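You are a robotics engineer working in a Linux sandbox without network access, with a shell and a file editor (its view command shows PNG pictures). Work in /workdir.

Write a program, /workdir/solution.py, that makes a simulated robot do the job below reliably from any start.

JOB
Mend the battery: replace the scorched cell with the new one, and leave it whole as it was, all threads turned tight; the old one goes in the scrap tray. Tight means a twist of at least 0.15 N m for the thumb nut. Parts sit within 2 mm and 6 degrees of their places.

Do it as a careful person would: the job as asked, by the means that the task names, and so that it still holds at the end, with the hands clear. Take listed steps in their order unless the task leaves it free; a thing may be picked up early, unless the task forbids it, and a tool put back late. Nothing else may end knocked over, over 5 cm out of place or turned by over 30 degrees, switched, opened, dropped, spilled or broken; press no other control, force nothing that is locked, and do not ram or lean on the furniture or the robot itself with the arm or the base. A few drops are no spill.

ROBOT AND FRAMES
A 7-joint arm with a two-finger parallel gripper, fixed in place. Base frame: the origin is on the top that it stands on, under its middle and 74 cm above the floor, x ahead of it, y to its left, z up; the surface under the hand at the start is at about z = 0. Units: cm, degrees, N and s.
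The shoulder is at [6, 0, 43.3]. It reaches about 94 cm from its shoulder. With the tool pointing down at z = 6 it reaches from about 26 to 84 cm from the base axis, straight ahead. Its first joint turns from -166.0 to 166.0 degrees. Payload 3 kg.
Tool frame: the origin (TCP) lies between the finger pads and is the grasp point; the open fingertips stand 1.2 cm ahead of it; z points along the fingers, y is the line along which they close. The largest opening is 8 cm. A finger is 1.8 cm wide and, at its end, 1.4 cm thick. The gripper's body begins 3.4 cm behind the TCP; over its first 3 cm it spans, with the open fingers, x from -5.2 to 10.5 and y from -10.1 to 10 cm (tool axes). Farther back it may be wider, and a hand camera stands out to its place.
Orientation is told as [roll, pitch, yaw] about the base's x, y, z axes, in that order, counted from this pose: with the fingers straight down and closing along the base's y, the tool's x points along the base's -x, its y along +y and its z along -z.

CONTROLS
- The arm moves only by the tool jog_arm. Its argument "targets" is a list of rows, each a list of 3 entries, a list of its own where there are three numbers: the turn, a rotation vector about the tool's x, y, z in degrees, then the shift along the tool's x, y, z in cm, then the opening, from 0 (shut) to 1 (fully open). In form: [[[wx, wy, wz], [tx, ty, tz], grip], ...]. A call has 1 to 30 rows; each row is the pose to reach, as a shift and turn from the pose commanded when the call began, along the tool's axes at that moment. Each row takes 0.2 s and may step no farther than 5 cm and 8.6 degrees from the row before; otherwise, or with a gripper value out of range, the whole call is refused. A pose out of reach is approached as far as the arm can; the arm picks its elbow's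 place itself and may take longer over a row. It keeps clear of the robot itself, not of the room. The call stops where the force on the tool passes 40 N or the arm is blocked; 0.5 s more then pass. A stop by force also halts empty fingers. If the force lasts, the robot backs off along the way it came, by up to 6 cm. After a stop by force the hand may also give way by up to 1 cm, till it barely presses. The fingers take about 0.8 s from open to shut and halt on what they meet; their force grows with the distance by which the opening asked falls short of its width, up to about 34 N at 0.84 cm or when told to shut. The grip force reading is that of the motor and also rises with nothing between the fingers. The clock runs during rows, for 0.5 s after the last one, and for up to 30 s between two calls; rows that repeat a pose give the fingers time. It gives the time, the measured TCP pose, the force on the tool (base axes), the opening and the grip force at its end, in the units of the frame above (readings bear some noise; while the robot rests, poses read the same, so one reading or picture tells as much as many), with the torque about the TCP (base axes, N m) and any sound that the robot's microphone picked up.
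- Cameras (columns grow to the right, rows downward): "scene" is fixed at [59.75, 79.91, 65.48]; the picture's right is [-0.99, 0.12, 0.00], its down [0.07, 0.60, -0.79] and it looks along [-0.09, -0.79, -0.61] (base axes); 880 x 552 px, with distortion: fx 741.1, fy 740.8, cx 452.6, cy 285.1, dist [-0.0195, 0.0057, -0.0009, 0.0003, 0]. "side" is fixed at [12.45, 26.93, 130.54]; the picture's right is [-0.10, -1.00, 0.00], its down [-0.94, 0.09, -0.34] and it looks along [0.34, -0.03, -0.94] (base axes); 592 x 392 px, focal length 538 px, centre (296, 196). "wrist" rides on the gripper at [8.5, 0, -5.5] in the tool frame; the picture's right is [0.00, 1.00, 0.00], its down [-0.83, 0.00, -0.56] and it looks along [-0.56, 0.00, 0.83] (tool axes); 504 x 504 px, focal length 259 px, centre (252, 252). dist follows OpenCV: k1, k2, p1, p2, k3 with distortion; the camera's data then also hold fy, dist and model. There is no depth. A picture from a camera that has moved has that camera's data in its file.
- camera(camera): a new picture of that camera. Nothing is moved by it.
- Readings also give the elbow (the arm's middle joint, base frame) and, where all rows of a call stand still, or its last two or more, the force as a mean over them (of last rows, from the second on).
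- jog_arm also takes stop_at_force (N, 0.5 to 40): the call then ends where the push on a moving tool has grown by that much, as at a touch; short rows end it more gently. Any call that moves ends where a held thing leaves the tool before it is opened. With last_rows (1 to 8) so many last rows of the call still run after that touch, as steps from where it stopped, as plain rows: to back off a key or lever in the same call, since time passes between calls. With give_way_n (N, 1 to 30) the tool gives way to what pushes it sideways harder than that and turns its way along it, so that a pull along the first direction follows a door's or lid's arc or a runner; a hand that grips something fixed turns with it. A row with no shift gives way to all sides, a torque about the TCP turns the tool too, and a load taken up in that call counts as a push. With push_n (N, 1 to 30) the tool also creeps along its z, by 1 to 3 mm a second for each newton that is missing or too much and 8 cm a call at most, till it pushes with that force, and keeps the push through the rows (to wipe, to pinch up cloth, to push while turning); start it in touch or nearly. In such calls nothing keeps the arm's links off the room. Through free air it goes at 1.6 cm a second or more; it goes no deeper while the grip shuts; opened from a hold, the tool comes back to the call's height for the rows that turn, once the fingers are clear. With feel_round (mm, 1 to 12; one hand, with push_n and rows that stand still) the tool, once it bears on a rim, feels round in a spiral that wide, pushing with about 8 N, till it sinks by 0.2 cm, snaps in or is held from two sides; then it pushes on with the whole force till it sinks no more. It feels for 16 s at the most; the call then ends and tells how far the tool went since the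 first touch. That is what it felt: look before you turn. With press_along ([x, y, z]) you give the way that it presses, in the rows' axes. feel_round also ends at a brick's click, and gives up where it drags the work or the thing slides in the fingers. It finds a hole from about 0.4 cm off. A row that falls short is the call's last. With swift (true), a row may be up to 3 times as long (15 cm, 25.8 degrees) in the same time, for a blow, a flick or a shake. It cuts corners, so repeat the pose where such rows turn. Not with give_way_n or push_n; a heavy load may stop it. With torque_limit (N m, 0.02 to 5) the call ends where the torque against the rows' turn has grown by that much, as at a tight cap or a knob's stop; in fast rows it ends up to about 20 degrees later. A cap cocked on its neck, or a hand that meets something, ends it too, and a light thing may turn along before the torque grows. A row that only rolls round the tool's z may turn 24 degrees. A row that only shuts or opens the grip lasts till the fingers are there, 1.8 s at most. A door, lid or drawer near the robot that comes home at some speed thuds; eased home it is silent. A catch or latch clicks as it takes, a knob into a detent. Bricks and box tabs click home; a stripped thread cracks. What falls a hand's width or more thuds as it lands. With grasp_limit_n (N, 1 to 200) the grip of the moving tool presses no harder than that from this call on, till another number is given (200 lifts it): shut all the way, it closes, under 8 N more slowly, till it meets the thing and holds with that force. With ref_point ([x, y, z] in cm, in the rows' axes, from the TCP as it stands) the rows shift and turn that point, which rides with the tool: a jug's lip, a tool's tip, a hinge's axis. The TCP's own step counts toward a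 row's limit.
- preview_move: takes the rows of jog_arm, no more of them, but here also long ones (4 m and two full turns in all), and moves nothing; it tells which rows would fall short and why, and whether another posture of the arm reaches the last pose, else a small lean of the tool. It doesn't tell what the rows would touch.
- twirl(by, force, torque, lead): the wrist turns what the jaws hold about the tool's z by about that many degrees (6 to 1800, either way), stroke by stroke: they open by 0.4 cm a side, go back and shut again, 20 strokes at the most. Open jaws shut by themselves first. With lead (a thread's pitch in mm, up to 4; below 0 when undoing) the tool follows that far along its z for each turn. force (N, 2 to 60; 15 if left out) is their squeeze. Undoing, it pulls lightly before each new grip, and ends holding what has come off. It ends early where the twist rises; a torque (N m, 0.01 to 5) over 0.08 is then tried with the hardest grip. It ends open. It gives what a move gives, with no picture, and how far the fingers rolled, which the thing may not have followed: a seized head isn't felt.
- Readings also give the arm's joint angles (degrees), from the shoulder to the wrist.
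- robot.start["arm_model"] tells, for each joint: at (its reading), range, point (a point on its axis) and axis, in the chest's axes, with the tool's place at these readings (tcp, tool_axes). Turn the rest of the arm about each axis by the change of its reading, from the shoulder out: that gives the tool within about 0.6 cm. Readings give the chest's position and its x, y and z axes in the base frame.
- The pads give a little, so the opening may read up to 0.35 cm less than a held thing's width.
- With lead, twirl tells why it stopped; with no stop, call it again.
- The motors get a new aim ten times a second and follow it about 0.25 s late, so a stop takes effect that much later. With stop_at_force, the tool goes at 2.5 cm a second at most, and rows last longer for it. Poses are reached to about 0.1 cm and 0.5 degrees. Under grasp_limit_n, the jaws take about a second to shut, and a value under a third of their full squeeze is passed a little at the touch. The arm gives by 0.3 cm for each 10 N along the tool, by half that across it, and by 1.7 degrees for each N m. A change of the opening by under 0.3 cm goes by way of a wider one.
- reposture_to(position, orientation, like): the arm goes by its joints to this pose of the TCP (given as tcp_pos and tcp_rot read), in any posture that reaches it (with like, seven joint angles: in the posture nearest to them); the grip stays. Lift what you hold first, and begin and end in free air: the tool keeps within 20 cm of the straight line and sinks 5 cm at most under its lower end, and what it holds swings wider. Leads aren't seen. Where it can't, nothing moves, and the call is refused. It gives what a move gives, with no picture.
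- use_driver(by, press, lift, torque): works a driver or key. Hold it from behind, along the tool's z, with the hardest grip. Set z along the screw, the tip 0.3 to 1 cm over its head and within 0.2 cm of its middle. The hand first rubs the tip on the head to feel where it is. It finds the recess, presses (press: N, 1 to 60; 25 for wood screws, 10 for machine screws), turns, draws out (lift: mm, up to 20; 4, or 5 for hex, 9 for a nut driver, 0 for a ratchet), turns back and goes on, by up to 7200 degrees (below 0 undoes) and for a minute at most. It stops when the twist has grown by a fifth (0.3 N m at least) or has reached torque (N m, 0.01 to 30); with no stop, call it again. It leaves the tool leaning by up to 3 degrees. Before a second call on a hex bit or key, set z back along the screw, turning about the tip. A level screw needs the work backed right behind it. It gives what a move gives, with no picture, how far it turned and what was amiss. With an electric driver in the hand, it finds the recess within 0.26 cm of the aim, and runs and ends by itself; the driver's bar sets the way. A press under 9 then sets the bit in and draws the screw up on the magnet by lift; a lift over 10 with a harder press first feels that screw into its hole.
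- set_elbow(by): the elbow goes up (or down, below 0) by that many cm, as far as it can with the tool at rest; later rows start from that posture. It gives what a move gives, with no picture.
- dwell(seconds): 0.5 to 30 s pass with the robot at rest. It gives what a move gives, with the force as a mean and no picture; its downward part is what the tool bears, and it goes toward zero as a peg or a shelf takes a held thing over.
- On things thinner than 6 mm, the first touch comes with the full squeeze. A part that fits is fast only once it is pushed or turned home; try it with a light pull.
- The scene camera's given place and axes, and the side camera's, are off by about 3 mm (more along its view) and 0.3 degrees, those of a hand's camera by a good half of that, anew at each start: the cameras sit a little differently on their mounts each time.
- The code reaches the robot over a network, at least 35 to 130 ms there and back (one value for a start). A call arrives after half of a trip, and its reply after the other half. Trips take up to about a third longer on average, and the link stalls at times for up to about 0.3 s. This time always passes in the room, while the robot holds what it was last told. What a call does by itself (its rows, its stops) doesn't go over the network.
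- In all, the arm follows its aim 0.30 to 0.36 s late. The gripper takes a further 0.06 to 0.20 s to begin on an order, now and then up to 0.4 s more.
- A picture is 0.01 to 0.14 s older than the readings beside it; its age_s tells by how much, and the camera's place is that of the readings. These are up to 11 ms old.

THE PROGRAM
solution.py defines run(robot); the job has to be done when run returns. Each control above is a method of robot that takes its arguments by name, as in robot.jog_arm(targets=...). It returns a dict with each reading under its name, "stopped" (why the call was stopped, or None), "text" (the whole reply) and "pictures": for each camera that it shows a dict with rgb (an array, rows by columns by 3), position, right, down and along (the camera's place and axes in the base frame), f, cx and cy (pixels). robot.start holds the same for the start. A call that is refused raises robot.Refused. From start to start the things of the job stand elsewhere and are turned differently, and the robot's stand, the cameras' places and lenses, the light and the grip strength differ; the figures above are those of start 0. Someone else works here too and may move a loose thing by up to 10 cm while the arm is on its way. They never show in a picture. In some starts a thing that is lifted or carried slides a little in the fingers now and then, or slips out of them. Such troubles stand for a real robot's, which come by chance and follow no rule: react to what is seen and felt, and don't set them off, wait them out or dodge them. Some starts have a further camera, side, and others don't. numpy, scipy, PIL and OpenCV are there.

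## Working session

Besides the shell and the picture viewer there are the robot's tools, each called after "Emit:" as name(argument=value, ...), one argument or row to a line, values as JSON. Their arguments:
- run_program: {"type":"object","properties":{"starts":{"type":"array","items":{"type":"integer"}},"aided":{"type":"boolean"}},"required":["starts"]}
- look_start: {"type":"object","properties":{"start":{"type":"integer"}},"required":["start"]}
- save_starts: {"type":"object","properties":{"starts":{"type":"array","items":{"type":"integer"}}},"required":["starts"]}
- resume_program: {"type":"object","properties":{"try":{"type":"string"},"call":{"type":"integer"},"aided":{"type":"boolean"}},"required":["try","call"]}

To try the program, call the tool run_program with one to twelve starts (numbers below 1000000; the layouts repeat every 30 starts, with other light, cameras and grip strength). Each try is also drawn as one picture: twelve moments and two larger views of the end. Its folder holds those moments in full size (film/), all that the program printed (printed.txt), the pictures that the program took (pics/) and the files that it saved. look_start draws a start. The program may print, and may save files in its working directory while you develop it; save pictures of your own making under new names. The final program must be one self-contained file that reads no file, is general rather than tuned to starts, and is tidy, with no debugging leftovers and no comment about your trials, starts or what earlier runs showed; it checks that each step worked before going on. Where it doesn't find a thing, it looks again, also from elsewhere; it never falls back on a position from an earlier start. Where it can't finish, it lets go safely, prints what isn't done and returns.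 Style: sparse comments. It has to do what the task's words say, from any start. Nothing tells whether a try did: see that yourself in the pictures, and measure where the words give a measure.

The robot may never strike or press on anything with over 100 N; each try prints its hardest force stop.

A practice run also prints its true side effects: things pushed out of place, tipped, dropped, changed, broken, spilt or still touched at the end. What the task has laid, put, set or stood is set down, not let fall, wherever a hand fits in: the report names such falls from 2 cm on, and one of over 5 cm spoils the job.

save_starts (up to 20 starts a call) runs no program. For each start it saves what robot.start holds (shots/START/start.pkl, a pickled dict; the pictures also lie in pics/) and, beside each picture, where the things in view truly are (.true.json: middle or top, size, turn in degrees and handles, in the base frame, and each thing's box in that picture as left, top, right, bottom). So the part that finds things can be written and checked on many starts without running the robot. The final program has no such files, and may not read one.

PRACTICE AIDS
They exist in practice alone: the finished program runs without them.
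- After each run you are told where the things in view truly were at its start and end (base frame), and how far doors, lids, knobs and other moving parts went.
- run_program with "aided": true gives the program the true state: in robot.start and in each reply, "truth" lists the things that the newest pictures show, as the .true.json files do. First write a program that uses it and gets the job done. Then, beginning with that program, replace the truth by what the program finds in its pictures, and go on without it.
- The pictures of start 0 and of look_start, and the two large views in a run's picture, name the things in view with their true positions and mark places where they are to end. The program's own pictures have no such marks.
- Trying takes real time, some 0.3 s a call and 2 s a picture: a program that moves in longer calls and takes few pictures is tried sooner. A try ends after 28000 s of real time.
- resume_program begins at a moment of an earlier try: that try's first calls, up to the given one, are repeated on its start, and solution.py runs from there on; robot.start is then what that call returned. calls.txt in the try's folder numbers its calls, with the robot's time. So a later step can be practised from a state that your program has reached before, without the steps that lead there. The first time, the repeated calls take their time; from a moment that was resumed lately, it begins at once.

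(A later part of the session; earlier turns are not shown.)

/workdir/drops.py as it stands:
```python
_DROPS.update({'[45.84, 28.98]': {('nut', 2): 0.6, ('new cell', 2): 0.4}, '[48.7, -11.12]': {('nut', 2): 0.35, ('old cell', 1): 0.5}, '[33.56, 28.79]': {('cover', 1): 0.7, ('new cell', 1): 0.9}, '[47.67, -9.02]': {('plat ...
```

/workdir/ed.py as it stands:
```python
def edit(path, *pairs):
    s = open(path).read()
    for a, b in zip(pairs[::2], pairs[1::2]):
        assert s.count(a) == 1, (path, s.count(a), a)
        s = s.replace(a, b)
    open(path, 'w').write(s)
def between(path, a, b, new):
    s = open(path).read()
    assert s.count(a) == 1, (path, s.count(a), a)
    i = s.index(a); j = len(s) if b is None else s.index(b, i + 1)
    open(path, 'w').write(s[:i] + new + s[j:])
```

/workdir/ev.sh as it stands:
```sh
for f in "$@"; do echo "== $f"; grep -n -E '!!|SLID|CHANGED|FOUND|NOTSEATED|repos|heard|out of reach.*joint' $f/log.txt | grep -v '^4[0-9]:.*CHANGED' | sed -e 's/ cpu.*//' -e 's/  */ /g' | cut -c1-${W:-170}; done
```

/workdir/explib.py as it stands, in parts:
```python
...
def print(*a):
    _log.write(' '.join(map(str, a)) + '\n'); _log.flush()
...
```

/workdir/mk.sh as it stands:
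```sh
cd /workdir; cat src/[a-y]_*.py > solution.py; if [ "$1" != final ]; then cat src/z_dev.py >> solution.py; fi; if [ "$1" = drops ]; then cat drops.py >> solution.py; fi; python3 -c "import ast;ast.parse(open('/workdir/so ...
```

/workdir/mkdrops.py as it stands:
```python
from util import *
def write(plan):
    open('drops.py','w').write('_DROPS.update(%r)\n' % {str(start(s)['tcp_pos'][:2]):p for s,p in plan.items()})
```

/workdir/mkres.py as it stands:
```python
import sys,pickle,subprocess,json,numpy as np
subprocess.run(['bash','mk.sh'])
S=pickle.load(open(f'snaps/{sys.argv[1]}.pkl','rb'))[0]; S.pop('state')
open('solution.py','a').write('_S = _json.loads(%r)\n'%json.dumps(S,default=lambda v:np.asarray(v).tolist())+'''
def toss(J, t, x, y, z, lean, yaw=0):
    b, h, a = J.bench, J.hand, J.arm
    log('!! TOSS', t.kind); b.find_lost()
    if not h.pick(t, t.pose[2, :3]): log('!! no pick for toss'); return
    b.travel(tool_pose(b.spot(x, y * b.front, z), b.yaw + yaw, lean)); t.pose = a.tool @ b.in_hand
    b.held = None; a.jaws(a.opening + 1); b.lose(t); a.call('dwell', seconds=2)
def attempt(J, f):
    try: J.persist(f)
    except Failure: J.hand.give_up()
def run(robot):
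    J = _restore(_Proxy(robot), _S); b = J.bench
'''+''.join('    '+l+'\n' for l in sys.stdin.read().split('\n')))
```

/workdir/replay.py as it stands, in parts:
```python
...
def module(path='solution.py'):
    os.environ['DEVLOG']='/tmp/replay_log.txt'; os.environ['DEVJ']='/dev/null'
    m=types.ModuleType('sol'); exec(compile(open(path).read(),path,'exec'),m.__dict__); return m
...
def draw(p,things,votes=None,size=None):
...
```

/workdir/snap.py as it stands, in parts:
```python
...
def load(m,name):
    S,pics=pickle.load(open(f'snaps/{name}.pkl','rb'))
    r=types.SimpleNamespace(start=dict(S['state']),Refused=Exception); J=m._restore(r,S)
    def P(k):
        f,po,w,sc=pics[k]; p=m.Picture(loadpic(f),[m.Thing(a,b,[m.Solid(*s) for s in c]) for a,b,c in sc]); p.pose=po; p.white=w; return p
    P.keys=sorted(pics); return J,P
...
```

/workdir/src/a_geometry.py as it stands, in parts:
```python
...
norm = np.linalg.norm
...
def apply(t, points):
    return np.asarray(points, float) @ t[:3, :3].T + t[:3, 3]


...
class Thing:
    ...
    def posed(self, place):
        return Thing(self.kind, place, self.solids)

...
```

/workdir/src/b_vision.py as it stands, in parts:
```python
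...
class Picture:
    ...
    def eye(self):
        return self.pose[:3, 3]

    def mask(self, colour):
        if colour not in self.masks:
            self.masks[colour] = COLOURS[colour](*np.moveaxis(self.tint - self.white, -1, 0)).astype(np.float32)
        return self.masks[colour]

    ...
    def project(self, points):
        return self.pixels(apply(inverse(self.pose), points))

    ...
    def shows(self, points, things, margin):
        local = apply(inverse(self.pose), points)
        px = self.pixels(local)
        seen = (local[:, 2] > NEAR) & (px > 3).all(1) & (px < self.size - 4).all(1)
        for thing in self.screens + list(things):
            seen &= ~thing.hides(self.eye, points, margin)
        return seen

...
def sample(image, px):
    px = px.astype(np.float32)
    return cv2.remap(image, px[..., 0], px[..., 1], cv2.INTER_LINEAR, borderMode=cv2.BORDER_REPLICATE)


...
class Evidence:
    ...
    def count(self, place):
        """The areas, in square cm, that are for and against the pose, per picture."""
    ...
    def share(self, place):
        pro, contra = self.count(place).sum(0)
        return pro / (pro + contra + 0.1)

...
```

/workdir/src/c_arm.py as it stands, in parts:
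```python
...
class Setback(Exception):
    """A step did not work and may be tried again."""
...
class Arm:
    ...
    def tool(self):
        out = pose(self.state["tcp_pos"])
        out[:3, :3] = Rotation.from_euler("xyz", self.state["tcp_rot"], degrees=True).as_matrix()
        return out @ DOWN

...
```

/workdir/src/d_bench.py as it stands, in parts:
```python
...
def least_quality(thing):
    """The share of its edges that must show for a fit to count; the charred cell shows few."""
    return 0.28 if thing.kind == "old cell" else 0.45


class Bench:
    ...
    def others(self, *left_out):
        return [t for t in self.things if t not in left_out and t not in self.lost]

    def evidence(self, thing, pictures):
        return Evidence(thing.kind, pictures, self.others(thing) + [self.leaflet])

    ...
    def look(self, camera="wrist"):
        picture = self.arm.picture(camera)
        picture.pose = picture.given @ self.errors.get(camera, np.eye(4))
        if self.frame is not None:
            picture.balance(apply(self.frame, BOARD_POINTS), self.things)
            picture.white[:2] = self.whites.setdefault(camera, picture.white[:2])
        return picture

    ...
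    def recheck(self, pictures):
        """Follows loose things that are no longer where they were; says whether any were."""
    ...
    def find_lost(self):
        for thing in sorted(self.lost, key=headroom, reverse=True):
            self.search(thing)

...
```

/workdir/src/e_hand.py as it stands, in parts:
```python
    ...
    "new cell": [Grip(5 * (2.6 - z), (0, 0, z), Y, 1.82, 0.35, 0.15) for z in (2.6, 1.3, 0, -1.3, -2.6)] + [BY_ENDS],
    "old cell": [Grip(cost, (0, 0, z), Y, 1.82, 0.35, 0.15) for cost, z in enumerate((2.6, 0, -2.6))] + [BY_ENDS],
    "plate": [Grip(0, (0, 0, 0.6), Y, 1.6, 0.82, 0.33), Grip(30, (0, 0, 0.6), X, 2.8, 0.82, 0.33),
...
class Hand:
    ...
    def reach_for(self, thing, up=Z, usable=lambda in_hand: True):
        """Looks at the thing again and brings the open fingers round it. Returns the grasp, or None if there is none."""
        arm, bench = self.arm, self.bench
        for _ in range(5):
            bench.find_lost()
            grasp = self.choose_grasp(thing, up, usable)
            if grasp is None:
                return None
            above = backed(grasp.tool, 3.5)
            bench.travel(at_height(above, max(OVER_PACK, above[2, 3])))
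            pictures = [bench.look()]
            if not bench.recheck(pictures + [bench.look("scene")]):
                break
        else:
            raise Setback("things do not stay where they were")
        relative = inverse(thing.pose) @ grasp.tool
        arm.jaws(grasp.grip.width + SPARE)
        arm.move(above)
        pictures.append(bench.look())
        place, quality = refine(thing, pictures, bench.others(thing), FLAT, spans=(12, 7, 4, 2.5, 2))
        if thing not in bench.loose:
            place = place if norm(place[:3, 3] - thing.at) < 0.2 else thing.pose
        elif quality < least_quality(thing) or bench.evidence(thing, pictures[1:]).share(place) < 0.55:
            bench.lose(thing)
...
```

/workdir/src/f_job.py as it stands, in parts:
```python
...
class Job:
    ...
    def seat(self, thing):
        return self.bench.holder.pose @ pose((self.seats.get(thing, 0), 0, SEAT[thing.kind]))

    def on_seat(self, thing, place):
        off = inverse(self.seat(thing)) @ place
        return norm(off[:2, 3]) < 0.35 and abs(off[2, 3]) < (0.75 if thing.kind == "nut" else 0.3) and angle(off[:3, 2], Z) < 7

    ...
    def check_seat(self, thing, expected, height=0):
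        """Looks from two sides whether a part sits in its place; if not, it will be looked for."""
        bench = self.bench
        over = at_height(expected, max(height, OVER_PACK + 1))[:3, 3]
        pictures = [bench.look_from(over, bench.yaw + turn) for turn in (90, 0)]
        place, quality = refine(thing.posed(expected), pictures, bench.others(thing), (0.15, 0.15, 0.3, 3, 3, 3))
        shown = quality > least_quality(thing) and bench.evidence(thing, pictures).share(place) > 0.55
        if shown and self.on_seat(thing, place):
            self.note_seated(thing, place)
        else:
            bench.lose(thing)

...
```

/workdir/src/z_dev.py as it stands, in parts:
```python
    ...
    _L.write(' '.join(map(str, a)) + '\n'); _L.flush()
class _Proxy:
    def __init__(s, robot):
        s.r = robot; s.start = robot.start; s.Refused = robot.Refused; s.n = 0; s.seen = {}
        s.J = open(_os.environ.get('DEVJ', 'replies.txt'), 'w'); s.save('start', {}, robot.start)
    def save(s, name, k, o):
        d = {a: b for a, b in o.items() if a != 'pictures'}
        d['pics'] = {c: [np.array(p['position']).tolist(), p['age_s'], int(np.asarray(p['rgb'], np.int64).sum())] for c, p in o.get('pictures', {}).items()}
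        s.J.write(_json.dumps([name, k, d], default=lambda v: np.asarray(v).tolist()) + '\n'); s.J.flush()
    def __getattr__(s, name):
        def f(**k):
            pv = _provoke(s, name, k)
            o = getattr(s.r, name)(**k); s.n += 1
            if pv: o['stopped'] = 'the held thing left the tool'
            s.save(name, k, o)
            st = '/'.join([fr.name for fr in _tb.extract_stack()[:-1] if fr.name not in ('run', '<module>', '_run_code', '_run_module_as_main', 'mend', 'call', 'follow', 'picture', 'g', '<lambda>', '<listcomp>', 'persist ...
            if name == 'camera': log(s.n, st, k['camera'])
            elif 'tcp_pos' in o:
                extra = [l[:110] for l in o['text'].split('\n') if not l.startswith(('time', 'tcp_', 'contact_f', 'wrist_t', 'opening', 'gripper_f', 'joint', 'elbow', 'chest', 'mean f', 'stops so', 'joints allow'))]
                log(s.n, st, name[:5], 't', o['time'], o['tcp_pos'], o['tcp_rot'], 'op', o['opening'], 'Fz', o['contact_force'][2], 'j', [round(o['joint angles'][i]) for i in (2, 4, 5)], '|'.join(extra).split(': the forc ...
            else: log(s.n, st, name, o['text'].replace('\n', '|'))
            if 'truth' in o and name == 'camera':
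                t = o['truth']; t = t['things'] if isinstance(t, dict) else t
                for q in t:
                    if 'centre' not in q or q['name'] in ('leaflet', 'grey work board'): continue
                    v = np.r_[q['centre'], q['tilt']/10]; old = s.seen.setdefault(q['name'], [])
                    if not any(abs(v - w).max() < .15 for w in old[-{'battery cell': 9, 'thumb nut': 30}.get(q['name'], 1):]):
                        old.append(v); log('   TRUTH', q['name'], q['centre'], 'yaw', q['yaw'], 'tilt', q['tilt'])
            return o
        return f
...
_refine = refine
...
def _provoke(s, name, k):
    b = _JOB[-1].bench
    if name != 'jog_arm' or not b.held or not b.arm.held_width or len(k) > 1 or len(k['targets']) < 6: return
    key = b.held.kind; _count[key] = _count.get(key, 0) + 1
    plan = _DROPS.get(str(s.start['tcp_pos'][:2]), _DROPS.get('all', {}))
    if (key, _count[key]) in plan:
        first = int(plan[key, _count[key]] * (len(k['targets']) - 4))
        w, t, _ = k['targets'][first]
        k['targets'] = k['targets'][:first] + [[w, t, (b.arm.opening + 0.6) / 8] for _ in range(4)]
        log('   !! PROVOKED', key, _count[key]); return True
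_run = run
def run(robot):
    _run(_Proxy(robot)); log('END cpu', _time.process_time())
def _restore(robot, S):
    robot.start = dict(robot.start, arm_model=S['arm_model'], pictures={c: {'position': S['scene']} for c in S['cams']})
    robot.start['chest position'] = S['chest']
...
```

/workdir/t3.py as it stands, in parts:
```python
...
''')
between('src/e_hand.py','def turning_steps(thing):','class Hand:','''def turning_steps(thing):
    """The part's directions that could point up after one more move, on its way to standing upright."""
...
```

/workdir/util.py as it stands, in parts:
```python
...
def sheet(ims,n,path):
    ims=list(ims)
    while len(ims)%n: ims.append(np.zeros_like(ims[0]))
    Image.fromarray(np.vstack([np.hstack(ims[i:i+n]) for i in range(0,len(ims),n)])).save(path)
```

```bash
cd /workdir && sed -n '3314,3420p' runs/019_start28/log.txt | grep -v 'travel/\|look_on' | cut -c1-190 | sed 's/attempt.//' | head -52
```

```text
1599 remove/find_lost/find_lost/search/examine/look_at/look wrist
1602 remove/find_lost/find_lost/search/examine/look_at/look wrist
1606 remove/find_lost/find_lost/search/examine/look_at/look wrist
   . refine nut [45.66 14.28  2.11] yaw 3.8 up [0. 0. 1.] d [-0.08 -0.01  0.  ] q 0.48
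   . refine nut [45.67 14.36  2.42] yaw 15.2 up [ 0.56 -0.23  0.8 ] d [ 0.03 -0.03  0.02] q 0.54
   . refine nut [45.94 14.29  2.11] yaw -155.0 up [-0. -0. -1.] d [0.11 0.09 0.  ] q 0.49
   . refine nut [45.86 14.34  2.61] yaw 102.3 up [-0.98 -0.21 -0.  ] d [ 0.02 -0.06  0.01] q 0.90
   . refine nut [45.86 14.34  2.55] yaw -169.1 up [-0.98 -0.19 -0.  ] d [0.02 0.04 0.  ] q 0.87
   . refine nut [45.86 14.33  2.61] yaw -79.4 up [-0.98 -0.21 -0.  ] d [0.   0.04 0.01] q 0.88
   . refine nut [45.54 14.42  2.54] yaw -41.1 up [ 0.75 -0.66  0.  ] d [-0.09 -0.07 -0.  ] q 0.56
   . refine nut [45.52 14.3   2.59] yaw 95.1 up [ 1.   -0.02 -0.05] d [-0.1  -0.07 -0.01] q 0.60
   . refine nut [45.68 14.4   2.34] yaw 43.3 up [-0.48 -0.45  0.75] d [-0.01 -0.01  0.  ] q 0.68
   . refine nut [45.72 14.39  2.43] yaw 48.9 up [-0.47 -0.46  0.75] d [-0.12 -0.   -0.07] q 0.68
   . refine nut [45.71 14.48  2.34] yaw -58.6 up [ 0.34 -0.56  0.75] d [-0.13  0.09 -0.  ] q 0.48
   . refine nut [45.72 14.37  2.39] yaw -107.1 up [-0.49 -0.39  0.78] d [-0.12 -0.03 -0.11] q 0.70
   # search FOUND nut [45.86 14.34  2.55] yaw -169.1 up [-0.98 -0.19 -0.  ] cpu 4.1
1610 remove/tidy/<genexpr>/shift/pick/reach_for/look wrist
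1611 remove/tidy/<genexpr>/shift/pick/reach_for/look scene
   # recheck CHANGED tray [44.4  -4.42  2.7 ] yaw 45.0 up [0. 0. 1.]; new cell [63.14 14.64  4.65] yaw 28.7 up [-0.  0.  1.]; nut [49.06 14.91  2.11] yaw 138.2 up [ 0. -0.  1.]; nut [45.86 1
1612 remove/tidy/<genexpr>/shift/pick/reach_for/find_lost/search/jaws jog_a t 2968.0 [45.53, 14.28, 14.41] [-0.1, -14.7, 11.0] op 8.02 Fz 0.6 j [-9, -1, -12] 
1619 remove/tidy/<genexpr>/shift/pick/reach_for/find_lost/search/look_at/look wrist
1626 remove/tidy/<genexpr>/shift/pick/reach_for/find_lost/search/examine/look_at/look wrist
1630 remove/tidy/<genexpr>/shift/pick/reach_for/find_lost/search/examine/look_at/look wrist
   TRUTH contact plate [56.9, 13.7, 9.2] yaw -135.0 tilt 9
1632 remove/tidy/<genexpr>/shift/pick/reach_for/find_lost/search/examine/look_at/look wrist
   . refine new cell [63.14 14.62  4.65] yaw -11.3 up [-0. -0.  1.] d [0.06 0.02 0.  ] q 0.63
   . refine new cell [62.81 14.83  4.87] yaw 22.1 up [-0.15  0.09  0.98] d [ 0.03 -0.16  0.32] q 0.40
   . refine new cell [60.71 15.37  2.31] yaw 162.6 up [-0.95  0.3  -0.  ] d [-0.2  0.   0. ] q 0.43
   . refine new cell [60.95 15.36  2.89] yaw 143.3 up [-0.95  0.07 -0.29] d [-0.27 -0.05  0.14] q 0.28
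   . white_ring (-1,) 0.0
   . white_ring (1,) 0.33333334
   # search FOUND new cell [63.14 14.62  4.65] yaw -11.3 up [-0. -0.  1.] cpu 1.6
1636 remove/tidy/<genexpr>/shift/pick/reach_for/look wrist
1637 remove/tidy/<genexpr>/shift/pick/reach_for/look scene
   # recheck CHANGED tray [44.4  -4.42  2.7 ] yaw 45.0 up [0. 0. 1.]; new cell [63.14 14.62  4.65] yaw -11.3 up [-0. -0.  1.]; nut [49.06 14.91  2.11] yaw 138.2 up [ 0. -0.  1.]; nut [45.86 
1638 remove/tidy/<genexpr>/shift/pick/reach_for/find_lost/search/jaws jog_a t 3008.0 [45.49, 14.26, 14.45] [-0.3, -15.2, 11.0] op 8.02 Fz 0.5 j [6, 31, -13] 
1645 remove/tidy/<genexpr>/shift/pick/reach_for/find_lost/search/look_at/look wrist
1653 remove/tidy/<genexpr>/shift/pick/reach_for/find_lost/search/examine/look_at/look wrist
1657 remove/tidy/<genexpr>/shift/pick/reach_for/find_lost/search/examine/look_at/look wrist
1661 remove/tidy/<genexpr>/shift/pick/reach_for/find_lost/search/examine/look_at/look wrist
   . refine new cell [63.16 14.62  4.65] yaw 11.2 up [ 0. -0.  1.] d [ 0.08 -0.06  0.  ] q 0.59
   . refine new cell [62.72 14.88  5.1 ] yaw 50.5 up [-0.18  0.1   0.98] d [-0.06 -0.1   0.3 ] q 0.33
   . refine new cell [60.69 15.26  2.31] yaw -14.6 up [-0.97  0.25  0.  ] d [-0.09  0.08 -0.  ] q 0.41
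   . refine new cell [60.7  15.27  1.91] yaw -120.5 up [-0.96  0.26 -0.14] d [-0.48  0.07  0.01] q 0.43
   . white_ring (-1,) 0.0
   . white_ring (1,) 0.33333334
   # search FOUND new cell [63.16 14.62  4.65] yaw 11.2 up [ 0. -0.  1.] cpu 1.6
1665 remove/tidy/<genexpr>/shift/pick/reach_for/look wrist
1666 remove/tidy/<genexpr>/shift/pick/reach_for/look scene
   # recheck CHANGED tray [44.4  -4.42  2.7 ] yaw 45.0 up [0. 0. 1.]; new cell [63.16 14.62  4.65] yaw 11.2 up [ 0. -0.  1.]; nut [49.06 14.91  2.11] yaw 138.2 up [ 0. -0.  1.]; nut [45.86 1
1667 remove/tidy/<genexpr>/shift/pick/reach_for/find_lost/search/jaws jog_a t 3059.9 [45.54, 14.25, 14.47] [-0.2, -15.0, 10.9] op 8.02 Fz 0.1 j [7, 33, -13] 
```

```bash
cd /workdir && python3 - <<'E'
from ed import *
edit('src/e_hand.py','''        for _ in range(5):
            bench.find_lost()
''','''        for looks_left in (3, 2, 1, 0):
            bench.find_lost()
''','''            if not bench.recheck(pictures + [bench.look("scene")]):
                break
        else:
            raise Setback("things do not stay where they were")
''','''            if not (looks_left and bench.recheck(pictures + [bench.look("scene")])):
                break
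''')
edit('src/z_dev.py',"or len(k['targets']) < 6: return","or norm((b.arm.tool[:3, :3] @ k['targets'][-1][1])[:2]) < 3: return",
"            pv = _provoke","            if s.n > _CAP: raise _Cap()\n            pv = _provoke",
"class _Proxy:","_CAP = 950\nclass _Cap(BaseException): pass\nclass _Proxy:",
"    _run(_Proxy(robot)); log","    with suppress(_Cap): _run(_Proxy(robot))\n    log","'<listcomp>', ","'<listcomp>', '<genexpr>', 'attempt', ")
edit('mkres.py','def run(robot):\n    J =','def run(robot):\n    with suppress(_Cap): _test(robot)\ndef _test(robot):\n    J =')
import mkdrops
mkdrops.write({0:{('plate',1):.35,('new cell',1):.8},1:{('cover',1):.3,('old cell',1):0.},3:{('nut',1):.3,('plate',2):.85},4:{('old cell',1):.25,('cover',2):.8},
 6:{('nut',2):.35,('new cell',1):.4},8:{('plate',1):.2,('nut',4):.85},12:{('old cell',1):.7,('cover',1):.55},22:{('new cell',1):1.05,('plate',2):1.1}})
E
bash mk.sh drops; cat > t7.py <<'E'
from snap import *
m=module()
for n in ('s21','s23','s24','s25','s26a','s28','s29'):
    J,P=load(m,n); b=J.bench; c=m.Thing('old cell',np.eye(4)); b.lost=[]
    out=[]
    for k in P.keys[-16:]:
        p=P(k); pts=m.apply(b.frame,m.BOARD_POINTS); pts=pts[p.shows(pts,b.things,0.8)]
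        out.append(m.sample(p.mask('burnt'),p.project(pts)[None]).mean() if len(pts) else 0)
    print(n,np.round(out,2))
J,P=load(m,'s29'); b=J.bench; c=J.old_cell
for ks in ((200,),(204,),(208,),(192,)):
    pics=[P(k) for k in ks]; pl,q=m._refine(c.posed(J.seat(c)),pics,b.others(c),(0.15, 0.15, 0.3, 3, 3, 3)); print(ks,q,b.evidence(c,pics).count(pl),J.on_seat(c,pl))
J,P=load(m,'s21'); b=J.bench; c=J.old_cell
for ks in ((249,),(260,),(270,)):
    pics=[P(k) for k in ks]; pl,q=m._refine(c.posed(J.seat(c)),pics,b.others(c),(0.15, 0.15, 0.3, 3, 3, 3)); print('absent',ks,q,b.evidence(c,pics).count(pl),J.on_seat(c,pl))
E
python3 t7.py
```

```text
s21 [0.   0.   0.   0.   0.   0.   0.   0.   0.01 0.   0.01 0.01 0.   0.   0.   0.  ]
s23 [0.   0.   0.01 0.   0.   0.   0.   0.   0.   0.   0.   0.   0.   0.   0.   0.  ]
s24 [0. 0. 0. 0. 0. 0. 0. 0. 0. 0. 0. 0. 0. 0. 0. 0.]
s25 [0.   0.   0.   0.   0.   0.   0.   0.   0.   0.   0.   0.02 0.02 0.1  0.06 0.06]
s26a [0.   0.   0.   0.   0.   0.   0.   0.   0.03 0.   0.   0.   0.   0.   0.   0.  ]
s28 [0. 0. 0. 0. 0. 0. 0. 0. 0. 0. 0. 0. 0. 0. 0. 0.]
s29 [0. 0. 0. 0. 0. 0. 0. 0. 0. 0. 0. 0. 0. 0. 0. 0.]
(200,) 0.8181818181818182 [[0. 0.]] True
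(204,) 0.9615384615384616 [[0. 0.]] True
(208,) 0.7906976744186046 [[0.63 0.58]] True
(192,) 0.8333333333333334 [[0. 0.]] True
absent (249,) 0.391304347826087 [[0. 0.]] True
absent (260,) 0.1111111111111111 [[0.   0.18]] True
absent (270,) 0.3979591836734694 [[0. 0.]] True
```

```bash
cd /workdir && python3 - <<'E'
from ed import *
edit('src/f_job.py','''        shown = quality > least_quality(thing) and bench.evidence(thing, pictures).share(place) > 0.55
        if shown and self''','''        # Against the black holder, the charred cell shows by its edges alone.
        shown = quality > 0.58 if thing is self.old_cell else bench.evidence(thing, pictures).share(place) > 0.55
        if shown and quality > 0.45 and self''')
E
bash mk.sh drops
```

```text
(no output)
```

Emit:
run_program(
  starts=[0,1,3,4,6,8,12,22],
  aided=true,
)

```text
start 0: the program ran to its end; ended at 1304 s after 768 calls; force stops 0; side effects: none; picture: runs/020_start0/film.png
truly, at the start (base frame, cm): new cell middle [63.4, 29.7, 4.7], turned -144.0 degrees; pack cover middle [56.2, 21.6, 7.0], turned -135.0 degrees; thumb nut middle [60.6, 26.0, 11.0], turned -135.0 degrees; thumb nut middle [51.8, 17.2, 11.0], turned -135.0 degrees; pack scrap top [44.5, 2.8, 1.8], turned -135.0 degrees; scrap tray middle [44.5, 2.8, 2.7], turned -135.0 degrees; leaflet middle [75.3, -0.1, 13.3], turned -135.0 degrees
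truly, at the end (base frame, cm): battery cell middle [59.2, 24.6, 5.1], turned -135.0 degrees; battery cell middle [57.7, 23.1, 5.1], turned -135.0 degrees; new cell middle [65.0, 31.3, 2.3], turned -37.0 degrees; battery cell middle [54.7, 20.0, 5.1], turned -135.0 degrees; contact plate middle [50.3, 27.0, 2.1], turned -128.0 degrees; pack cover middle [58.0, 42.4, 4.6], turned -135.0 degrees; thumb nut middle [69.7, 22.3, 2.1], turned 124.0 degrees; cell holder middle [56.2, 21.5, 6.3], turned -135.0 degrees; grey work board middle [56.2, 21.6, 1.4], turned -135.0 degrees
Could not put in the new cell: the new cell does not stay in its place.
Not done: put in the new cell; put back the contact plate; put back the cover; screw the first thumb nut tight; screw the second thumb nut tight; check that the first thumb nut is still tight; check the cover and stand clear.

start 1: the program ran to its end; ended at 1475 s after 541 calls; force stops 0; side effects: none; picture: runs/020_start1/film.png
truly, at the start (base frame, cm): new cell middle [53.0, 30.5, 4.7], turned -14.0 degrees; pack cover middle [49.1, 14.5, 7.0], turned -135.0 degrees; thumb nut middle [53.5, 18.9, 11.0], turned -135.0 degrees; thumb nut middle [44.8, 10.1, 11.0], turned -135.0 degrees; pack scrap top [37.5, -4.2, 1.8], turned -135.0 degrees; scrap tray middle [37.5, -4.2, 2.7], turned -135.0 degrees; leaflet middle [68.5, -6.1, 13.3], turned -135.0 degrees; cell holder middle [49.1, 14.5, 6.3], turned -135.0 degrees; grey work board middle [49.1, 14.5, 1.4], turned -135.0 degrees
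truly, at the end (base frame, cm): battery cell middle [52.2, 17.5, 5.1], turned -135.0 degrees; battery cell middle [50.7, 16.0, 5.1], turned -136.0 degrees; new cell middle [49.1, 14.5, 5.1], turned -15.0 degrees; battery cell middle [47.6, 12.9, 5.1], turned -135.0 degrees; battery cell middle [46.1, 11.4, 5.1], turned -135.0 degrees; contact plate middle [49.1, 14.5, 9.0], turned -135.0 degrees; pack cover middle [49.1, 14.6, 7.0], turned -135.0 degrees; thumb nut middle [53.5, 18.8, 11.0], turned -97.0 degrees; thumb nut middle [44.7, 10.1, 11.0], turned -26.0 degrees; scorched cell middle [39.4, -4.0, 2.7], turned -14.0 degrees; pack scrap top [37.5, -4.2, 1.8], turned -135.0 degrees; cell holder middle [49.1, 14.5, 6.3], turned -135.0 degrees; grey work board middle [49.1, 14.5, 1.4], turned -135.0 degrees; leaflet middle [68.5, -6.1, 13.3], turned -135.0 degrees; scrap tray middle [37.5, -4.2, 2.7], turned -135.0 degrees
The battery is mended.

start 3: the program ran to its end; ended at 1538 s after 583 calls; force stops 0; side effects: none; picture: runs/020_start3/film.png
truly, at the start (base frame, cm): new cell middle [65.3, 33.7, 4.7], turned 33.0 degrees; pack cover middle [59.8, 18.0, 7.0], turned -135.0 degrees; thumb nut middle [64.1, 22.4, 11.0], turned -135.0 degrees; thumb nut middle [55.4, 13.6, 11.0], turned -135.0 degrees; pack scrap top [47.7, 18.1, 1.8], turned -142.0 degrees; scrap tray middle [47.7, 18.1, 2.7], turned -142.0 degrees; cell holder middle [59.8, 18.0, 6.3], turned -135.0 degrees; grey work board middle [59.8, 18.0, 1.4], turned -135.0 degrees
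truly, at the end (base frame, cm): battery cell middle [62.8, 21.0, 5.1], turned -136.0 degrees; contact plate middle [59.7, 18.0, 9.0], turned -136.0 degrees; pack cover middle [59.8, 18.1, 7.0], turned -135.0 degrees; thumb nut middle [64.1, 22.3, 11.0], turned 103.0 degrees; thumb nut middle [55.3, 13.6, 11.0], turned 28.0 degrees; scorched cell middle [47.2, 17.3, 2.7], turned 158.0 degrees; pack scrap top [47.7, 18.1, 1.8], turned -142.0 degrees; cell holder middle [59.7, 18.0, 6.3], turned -135.0 degrees; grey work board middle [59.7, 18.0, 1.4], turned -135.0 degrees; scrap tray middle [47.7, 18.1, 2.7], turned -142.0 degrees; leaflet middle [79.5, -1.7, 13.3], turned -135.0 degrees
The battery is mended.

start 4: the program ran to its end; ended at 1546 s after 573 calls; force stops 0; side effects: none; picture: runs/020_start4/film.png
truly, at the start (base frame, cm): new cell middle [50.3, 22.1, 4.7], turned -65.0 degrees; pack cover middle [56.2, 21.6, 7.0], turned -135.0 degrees; thumb nut middle [60.6, 26.0, 11.0], turned -135.0 degrees; thumb nut middle [51.8, 17.2, 11.0], turned -135.0 degrees; pack scrap top [44.4, 11.0, 1.8], turned 34.0 degrees; cell holder middle [56.2, 21.6, 6.3], turned -135.0 degrees; grey work board middle [56.2, 21.6, 1.4], turned -135.0 degrees; scrap tray middle [44.4, 11.0, 2.7], turned 34.0 degrees; leaflet middle [76.0, 1.8, 13.3], turned -135.0 degrees
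truly, at the end (base frame, cm): contact plate middle [56.2, 21.6, 9.0], turned -135.0 degrees; pack cover middle [56.1, 21.4, 7.0], turned -135.0 degrees; thumb nut middle [60.6, 25.9, 11.0], turned -88.0 degrees; thumb nut middle [51.8, 17.2, 11.0], turned -89.0 degrees; scorched cell middle [44.4, 11.0, 2.7], turned 124.0 degrees; pack scrap top [44.4, 11.0, 1.8], turned 34.0 degrees; cell holder middle [56.2, 21.5, 6.3], turned -135.0 degrees; grey work board middle [56.2, 21.6, 1.4], turned -135.0 degrees; scrap tray middle [44.4, 11.0, 2.7], turned 34.0 degrees; leaflet middle [76.0, 1.8, 13.3], turned -135.0 degrees
The battery is mended.

start 6: the program ran to its end; ended at 1667 s after 663 calls; force stops 0; side effects: none; picture: runs/020_start6/film.png
truly, at the start (base frame, cm): new cell middle [61.1, 34.4, 4.7], turned -6.0 degrees; pack cover middle [59.8, 25.1, 7.0], turned -135.0 degrees; thumb nut middle [64.1, 29.5, 11.0], turned -135.0 degrees; thumb nut middle [55.4, 20.7, 11.0], turned -135.0 degrees; pack scrap top [52.5, 12.7, 1.8], turned 138.0 degrees; scrap tray middle [52.5, 12.7, 2.7], turned 138.0 degrees; leaflet middle [79.5, 5.3, 13.3], turned -135.0 degrees; cell holder middle [59.8, 25.1, 6.3], turned -135.0 degrees; grey work board middle [59.8, 25.1, 1.4], turned -135.0 degrees
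truly, at the end (base frame, cm): pack cover middle [59.6, 25.0, 7.0], turned -136.0 degrees; thumb nut middle [64.1, 29.4, 11.0], turned -179.0 degrees; thumb nut middle [55.3, 20.7, 11.0], turned -57.0 degrees; scorched cell middle [52.6, 12.7, 5.1], turned 138.0 degrees; cell holder middle [59.7, 25.1, 6.3], turned -135.0 degrees; grey work board middle [59.7, 25.1, 1.4], turned -135.0 degrees; scrap tray middle [52.5, 12.7, 2.7], turned 138.0 degrees; leaflet middle [79.5, 5.3, 13.3], turned -135.0 degrees
The battery is mended.

start 8: the program ran to its end; ended at 766 s after 277 calls; force stops 0; side effects: none; picture: runs/020_start8/film.png
truly, at the start (base frame, cm): new cell middle [53.2, 7.5, 4.7], turned -109.0 degrees; pack cover middle [59.8, 18.0, 7.0], turned -135.0 degrees; thumb nut middle [64.1, 22.4, 11.0], turned -135.0 degrees; thumb nut middle [55.4, 13.6, 11.0], turned -135.0 degrees; pack scrap top [48.1, -0.7, 1.8], turned -135.0 degrees; scrap tray middle [48.1, -0.7, 2.7], turned -135.0 degrees; leaflet middle [79.5, -1.7, 13.3], turned -135.0 degrees; cell holder middle [59.8, 18.0, 6.3], turned -135.0 degrees
truly, at the end (base frame, cm): battery cell middle [62.7, 21.1, 5.1], turned -135.0 degrees; battery cell middle [61.2, 19.5, 5.1], turned -135.0 degrees; new cell middle [59.7, 18.0, 5.1], turned -109.0 degrees; battery cell middle [58.2, 16.5, 5.1], turned -135.0 degrees; battery cell middle [56.7, 14.9, 5.1], turned -135.0 degrees; contact plate middle [66.8, 18.4, 2.4], turned -116.0 degrees; pack cover middle [50.3, 27.6, 4.6], turned -135.0 degrees; thumb nut middle [63.9, 30.8, 2.1], turned 130.0 degrees; thumb nut middle [47.0, 13.7, 2.1], turned -45.0 degrees; scorched cell middle [47.9, -0.5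, 2.7], turned 164.0 degrees; pack scrap top [48.1, -0.7, 1.8], turned -135.0 degrees; cell holder middle [59.7, 18.0, 6.3], turned -135.0 degrees; grey work board middle [59.7, 18.0, 1.4], turned -135.0 degrees; leaflet middle [79.5, -1.7, 13.3], turned -135.0 degrees; scrap tray middle [48.1, -0.7, 2.7], turned -135.0 degrees
Could not put back the contact plate: the hand cannot get at the plate.
Not done: put back the contact plate; put back the cover; screw the first thumb nut tight; screw the second thumb nut tight; check that the first thumb nut is still tight; check the cover and stand clear.

start 12: the program ran to its end; ended at 1553 s after 618 calls; force stops 0; side effects: none; picture: runs/020_start12/film.png
truly, at the start (base frame, cm): new cell middle [66.0, 41.9, 4.7], turned 92.0 degrees; pack cover middle [56.2, 28.6, 7.0], turned -135.0 degrees; thumb nut middle [60.6, 33.0, 11.0], turned -135.0 degrees; thumb nut middle [51.8, 24.3, 11.0], turned -135.0 degrees; pack scrap top [60.2, 18.3, 1.8], turned 55.0 degrees; cell holder middle [56.2, 28.6, 6.3], turned -135.0 degrees; grey work board middle [56.2, 28.6, 1.4], turned -135.0 degrees; scrap tray middle [60.2, 18.3, 2.7], turned 55.0 degrees; leaflet middle [76.0, 8.9, 13.3], turned -135.0 degrees
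truly, at the end (base frame, cm): battery cell middle [59.3, 31.6, 5.1], turned -136.0 degrees; battery cell middle [57.7, 30.1, 5.1], turned -135.0 degrees; new cell middle [56.2, 28.6, 5.1], turned 92.0 degrees; battery cell middle [54.6, 27.1, 5.1], turned -136.0 degrees; battery cell middle [53.1, 25.6, 5.1], turned -136.0 degrees; contact plate middle [56.2, 28.6, 9.0], turned -136.0 degrees; pack cover middle [56.3, 28.6, 7.0], turned -136.0 degrees; thumb nut middle [60.6, 33.0, 11.0], turned 105.0 degrees; thumb nut middle [51.8, 24.3, 11.0], turned 0.0 degrees; scorched cell middle [62.4, 19.0, 2.7], turned -2.0 degrees; pack scrap top [60.6, 18.2, 1.8], turned 57.0 degrees; cell holder middle [56.2, 28.6, 6.3], turned -135.0 degrees; grey work board middle [56.2, 28.6, 1.4], turned -135.0 degrees; scrap tray middle [60.6, 18.2, 2.7], turned 57.0 degrees; leaflet middle [76.0, 8.9, 13.3], turned -135.0 degrees
The battery is mended.

start 22: the program ran to its end; ended at 1287 s after 707 calls; force stops 0; side effects: none; picture: runs/020_start22/film.png
truly, at the start (base frame, cm): new cell middle [46.5, 32.4, 4.7], turned 83.0 degrees; pack cover middle [59.8, 32.2, 7.0], turned -135.0 degrees; thumb nut middle [64.1, 36.6, 11.0], turned -135.0 degrees; thumb nut middle [55.4, 27.8, 11.0], turned -135.0 degrees; pack scrap top [69.2, 27.4, 1.8], turned -126.0 degrees; leaflet middle [79.5, 12.4, 13.3], turned -135.0 degrees; cell holder middle [59.8, 32.2, 6.3], turned -135.0 degrees; scrap tray middle [69.2, 27.4, 2.7], turned -126.0 degrees; grey work board middle [59.8, 32.2, 1.4], turned -135.0 degrees
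truly, at the end (base frame, cm): battery cell middle [62.7, 35.2, 5.1], turned -135.0 degrees; battery cell middle [61.2, 33.7, 5.1], turned -135.0 degrees; new cell middle [59.7, 32.1, 5.1], turned 12.0 degrees; battery cell middle [58.1, 30.6, 5.1], turned -133.0 degrees; battery cell middle [56.7, 29.1, 5.1], turned -135.0 degrees; contact plate middle [54.3, 33.0, 2.1], turned -135.0 degrees; pack cover middle [41.0, 28.3, 4.6], turned -135.0 degrees; thumb nut middle [50.5, 18.6, 2.1], turned 41.0 degrees; thumb nut middle [55.6, 19.5, 2.1], turned 130.0 degrees; scorched cell middle [69.3, 27.3, 5.1], turned -125.0 degrees; pack scrap top [69.1, 27.4, 1.8], turned -126.0 degrees; cell holder middle [59.7, 32.2, 6.3], turned -135.0 degrees; grey work board middle [59.7, 32.2, 1.4], turned -135.0 degrees; scrap tray middle [69.1, 27.4, 2.7], turned -126.0 degrees
Could not put back the contact plate: the plate does not stay in its place.
Not done: put back the contact plate; put back the cover; screw the first thumb nut tight; screw the second thumb nut tight; check that the first thumb nut is still tight; check the cover and stand clear.
```

```bash
cd /workdir; W=125 bash ev.sh runs/020_start{0,8,22} | grep -v 'heard\|^[0-9]*: !! Setback it slipped' | head -70
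```

```text
== runs/020_start0
277: !! PROVOKED plate 1
291: # check_seat NOTSEATED plate [52.52 23.53 13.47] yaw 45.2 up [-0.01 -0.01 1. ]
315: # search FOUND plate [50.23 27. 1.53] yaw 51.7 up [0. 0. 1.]
418: # search FOUND old cell [44.17 2.98 2.71] yaw -103.6 up [-0.24 -0.97 -0. ]
456: !! PROVOKED new cell 1
468: # check_seat NOTSEATED new cell [59.34 24.93 15.54] yaw 45.1 up [ 0. -0. 1.]
497: # search FOUND new cell [64.99 31.29 2.31] yaw 53.4 up [ 0.6 0.8 -0. ]
955: # search FOUND cover [57.83 42.56 4.65] yaw 44.3 up [0. 0. 1.]
1585: !! Failure the new cell does not stay in its place
== runs/020_start8
281: !! PROVOKED plate 1
295: # check_seat NOTSEATED plate [61.55 18.7 13.45] yaw 59.2 up [-0.01 -0. 1. ]
317: # search FOUND plate [67.2 18.11 2.54] yaw 64.3 up [-0.85 0.41 -0.33]
370: # check_load SLID old cell [48.03 -0.74 11.29] yaw -104.8 up [-0.22 -0.85 0.47] in hand [-0.12 -0.01 3.21] [ 0.41 1.34 -
424: # search FOUND old cell [47.78 -0.47 2.71] yaw -105.8 up [-0.27 -0.96 -0. ]
493: !! Failure the hand cannot get at the plate
== runs/020_start22
209: # check_load SLID cover [59.69 32.04 13.89] yaw 45.5 up [-0. -0. 1.] in hand [ 0.01 -0.04 3.87] [-0.17 -0.03 0. ]
280:147 remove/tidy/shift/park/set_down/travel/move jog_a t 532.5 [44.81, 21.39, 14.88] [0.1, 0.9, 44.9] op 0.01 Fz 0.1 j [9,
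318: # search FOUND plate [44.63 21.04 1.53] yaw 44.7 up [0. 0. 1.]
414: # search FOUND old cell [69.39 27.27 5.05] yaw -28.7 up [0. 0. 1.]
452: !! PROVOKED new cell 1
464: # check_seat NOTSEATED new cell [57.11 32.48 13.52] yaw 57.2 up [0. 0. 1.]
486: # search FOUND new cell [54.76 33.25 4.65] yaw 7.5 up [-0. -0. 1.]
534: # check_load SLID new cell [59.94 32.2 13.39] yaw -82.5 up [0.01 0.01 1. ] in hand [-0.29 -0.03 3.21] [ 0.03 0.92 -0. ]
589: !! PROVOKED plate 2
601: # check_seat NOTSEATED plate [57.6 30.39 13.25] yaw 44.9 up [-0. 0. 1.]
625: # search FOUND plate [54.33 32.94 2.66] yaw 44.0 up [ 0.02 -0.04 -1. ]
745: # search FOUND cover [41.27 27.87 4.65] yaw 45.0 up [-0. 0. 1.]
1381: !! Failure the plate does not stay in its place
```

```bash
cd /workdir && grep -n 'take\|TRUTH\|let_go/jaws' runs/020_start0/log.txt | awk -F: '$1>497' | grep -v 'TRUTH' | cut -c1-150 | head -12; echo; sed -n '601,626p' runs/020_start22/log.txt | grep -v travel | cut -c1-150; sed -n '490,497p' runs/020_start0/log.txt | grep look; grep -B3 '!! Failure' runs/020_start8/log.txt | cut -c1-100; grep -n 'TRUTH scrap tray' -B2 runs/020_start12/log.txt | cut -c1-200
```

```text
511:294 refit/tidy/shift/pick/take/look wrist
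513:   # take cover [55.19 39.6   4.65] yaw 45.0 up [-0. -0.  1.] in hand [-0.03  0.01  2.39] [-0.17  0.01  0.  ] cpu 0.1
559:308 refit/tidy/shift/park/set_down/let_go/jaws jog_a t 770.3 [57.91, 42.42, 6.96] [-0.1, 0.0, 45.0] op 5.03 Fz 0.5 j [-16, 24, 36] 
576:324 refit/tidy/shift/pick/take/look wrist
578:   # take cover [57.95 42.41  4.65] yaw 44.5 up [-0. -0.  1.] in hand [-0.02 -0.02  2.4 ] [-0.07  0.15  0.  ] cpu 0.1
624:338 refit/tidy/shift/park/set_down/let_go/jaws jog_a t 804.3 [57.93, 42.39, 7.03] [-0.1, -0.2, 45.0] op 5.04 Fz 0.1 j [-15, 22, 35] 
638:351 refit/tidy/shift/pick/take/look wrist
640:   # take cover [57.98 42.35  4.65] yaw 45.0 up [-0. -0.  1.] in hand [-0.02 -0.03  2.35] [-0.07  0.41  0.  ] cpu 0.1
686:365 refit/tidy/shift/park/set_down/let_go/jaws jog_a t 835.1 [57.92, 42.45, 7.01] [-0.1, -0.6, 45.0] op 5.04 Fz 0.7 j [-14, 21, 34] 
701:379 refit/tidy/shift/pick/take/look wrist
703:   # take cover [57.88 42.5   4.65] yaw 45.3 up [ 0. -0.  1.] in hand [-0.03 -0.01  2.38] [ 0.02 -0.08  0.  ] cpu 0.1
749:393 refit/tidy/shift/park/set_down/let_go/jaws jog_a t 867.1 [57.94, 42.46, 6.98] [0.1, 0.2, 45.3] op 5.03 Fz -0.1 j [-13, 19, 35] 

   # check_seat NOTSEATED plate [57.6  30.39 13.25] yaw 44.9 up [-0.  0.  1.] cpu 0.3
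347 refit/find_lost/find_lost/search/jaws jog_a t 849.2 [59.84, 32.15, 20.69] [0.1, 0.0, 45.3] op 8.0 Fz 0.3 j [6, -5, 39] 
350 refit/find_lost/find_lost/search/look_at/look wrist
351 refit/find_lost/find_lost/search/look_on/look scene
352 refit/find_lost/find_lost/search/look_on/look side
355 refit/find_lost/find_lost/search/examine/look_at/look wrist
357 refit/find_lost/find_lost/search/examine/look_at/look wrist
361 refit/find_lost/find_lost/search/examine/look_at/look wrist
   . refine plate [54.62 33.47  1.53] yaw 43.7 up [-0. -0.  1.] d [ 0.2   0.14 -0.  ] q 0.41
   . refine plate [53.83 33.06  4.43] yaw 48.3 up [-0.37 -0.02  0.93] d [-0.13  0.13  0.13] q 0.42
   . refine plate [54.32 32.96  2.57] yaw -136.3 up [-0. -0. -1.] d [-0.31  0.28  0.  ] q 0.79
   . refine plate [54.33 32.93  2.68] yaw -136.0 up [ 0.01 -0.03 -1.  ] d [-0.05 -0.05 -0.42] q 0.87
   . refine plate [54.57 32.65  2.54] yaw 41.9 up [ 0.63 -0.7  -0.33] d [ 0.12 -0.26 -0.  ] q 0.32
   . refine plate [54.77 31.36  5.08] yaw 27.1 up [ 0.39  0.18 -0.9 ] d [ 0.04 -0.02  0.08] q 0.37
   . refine plate [54.21 33.05  2.54] yaw 44.5 up [-0.66  0.67 -0.33] d [-0.37  0.29  0.  ] q 0.42
   . refine plate [54.33 32.94  2.66] yaw 44.0 up [ 0.02 -0.04 -1.  ] d [-0.05 -0.05  0.06] q 0.86
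   # search FOUND plate [54.33 32.94  2.66] yaw 44.0 up [ 0.02 -0.04 -1.  ] cpu 3.9
277 refit/find_lost/find_lost/search/examine/locate/find_plus_end/look_at/travel/move jog_a t 732.4 [67.3, 35.85, 14.3] [-0.1, 0.2, -151.6] op 8.01 Fz -0.1 j [11, -12, 44] 
278 refit/find_lost/find_lost/search/examine/locate/find_plus_end/look_at/travel/move jog_a t 737.3 [60.82, 25.55, 14.31] [0.3, -0.3, 54.3] op 8.01 Fz 0.3 j [-18, 22, 32] 
279 refit/find_lost/find_lost/search/examine/locate/find_plus_end/look_at/travel/move jog_a t 738.3 [60.72, 25.55, 14.31] [0.3, -0.2, 53.4] op 8.01 Fz -0.9 j [-18, 22, 32] 
280 refit/find_lost/find_lost/search/examine/locate/find_plus_end/look_at/travel/move jog_a t 739.8 [60.75, 25.5, 11.24] [0.4, -0.2, 53.4] op 8.01 Fz -0.5 j [-16, 23, 30] 
281 refit/find_lost/find_lost/search/examine/locate/find_plus_end/look_at/look wrist
275 refit/check_seat/look_from/look wrist
   . refine new cell [59.65 17.99  5.06] yaw 45.2 up [0. 0. 1.] d [-0.03 -0.05  0.03] q 0.75
   # check_seat seated new cell [59.69 18.04  5.05] yaw 45.2 up [-0.  0.  1.] cpu 0.2
   !! Failure the hand cannot get at the plate
7-   TRUTH thumb nut [51.8, 24.3, 11.0] yaw -135.0 tilt 0
8-   TRUTH cell holder [56.2, 28.6, 6.3] yaw -135.0 tilt 0
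9:   TRUTH scrap tray [60.2, 18.3, 2.7] yaw 55.0 tilt 0
--
654-347 scrap/find_lost/find_lost/search/look_at/look wrist
655-   TRUTH scorched cell [62.4, 19.0, 2.7] yaw -2.0 tilt 90
656:   TRUTH scrap tray [60.6, 18.2, 2.7] yaw 57.0 tilt 0
```

```bash
cd /workdir && sed -n '497,499p' runs/020_start0/log.txt | cut -c1-60; sed -n '305,319p' runs/020_start8/log.txt | grep -v refine | cut -c1-70 | tail -4; (python3 snap.py 020_start0:281:t0 020_start22:361:t22 >/dev/null & python3 snap.py 020_start8:$(sed -n '1,317p' runs/020_start8/log.txt | grep ' wrist$' | tail -1 | cut -d' ' -f1):t8 > /dev/null; wait); bash mk.sh; cat > t1.py <<'E'
from snap import *
m=module(); ims=[]
for n in('t0','t8','t22'):
    J,P=load(m,n); print(P.keys[-4:]); ims+=[draw(P(k),[t for t in J.bench.things if t.kind in('ring','plate','new cell')],size=400) for k in P.keys[-4:]]
sheet(ims,4,'view/a.png')
E
python3 t1.py
```

```text
   # search FOUND new cell [64.99 31.29  2.31] yaw 53.4 up [
282 refit/tidy/shift/pick/reach_for/travel/move jog_a t 743.
283 refit/tidy/shift/pick/reach_for/travel/move jog_a t 745.
170 remove/find_lost/find_lost/search/examine/look_at/look wrist
   # search FOUND plate [67.2  18.11  2.54] yaw 64.3 up [-0.85  0.41 -
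171 find_scorched/look_from/travel/move jog_a t 599.0 [62.46, 18.11, 2
172 find_scorched/look_from/travel/move jog_a t 601.2 [59.72, 18.08, 2
[270, 272, 276, 281]
[163, 166, 168, 170]
[352, 355, 357, 361]
```

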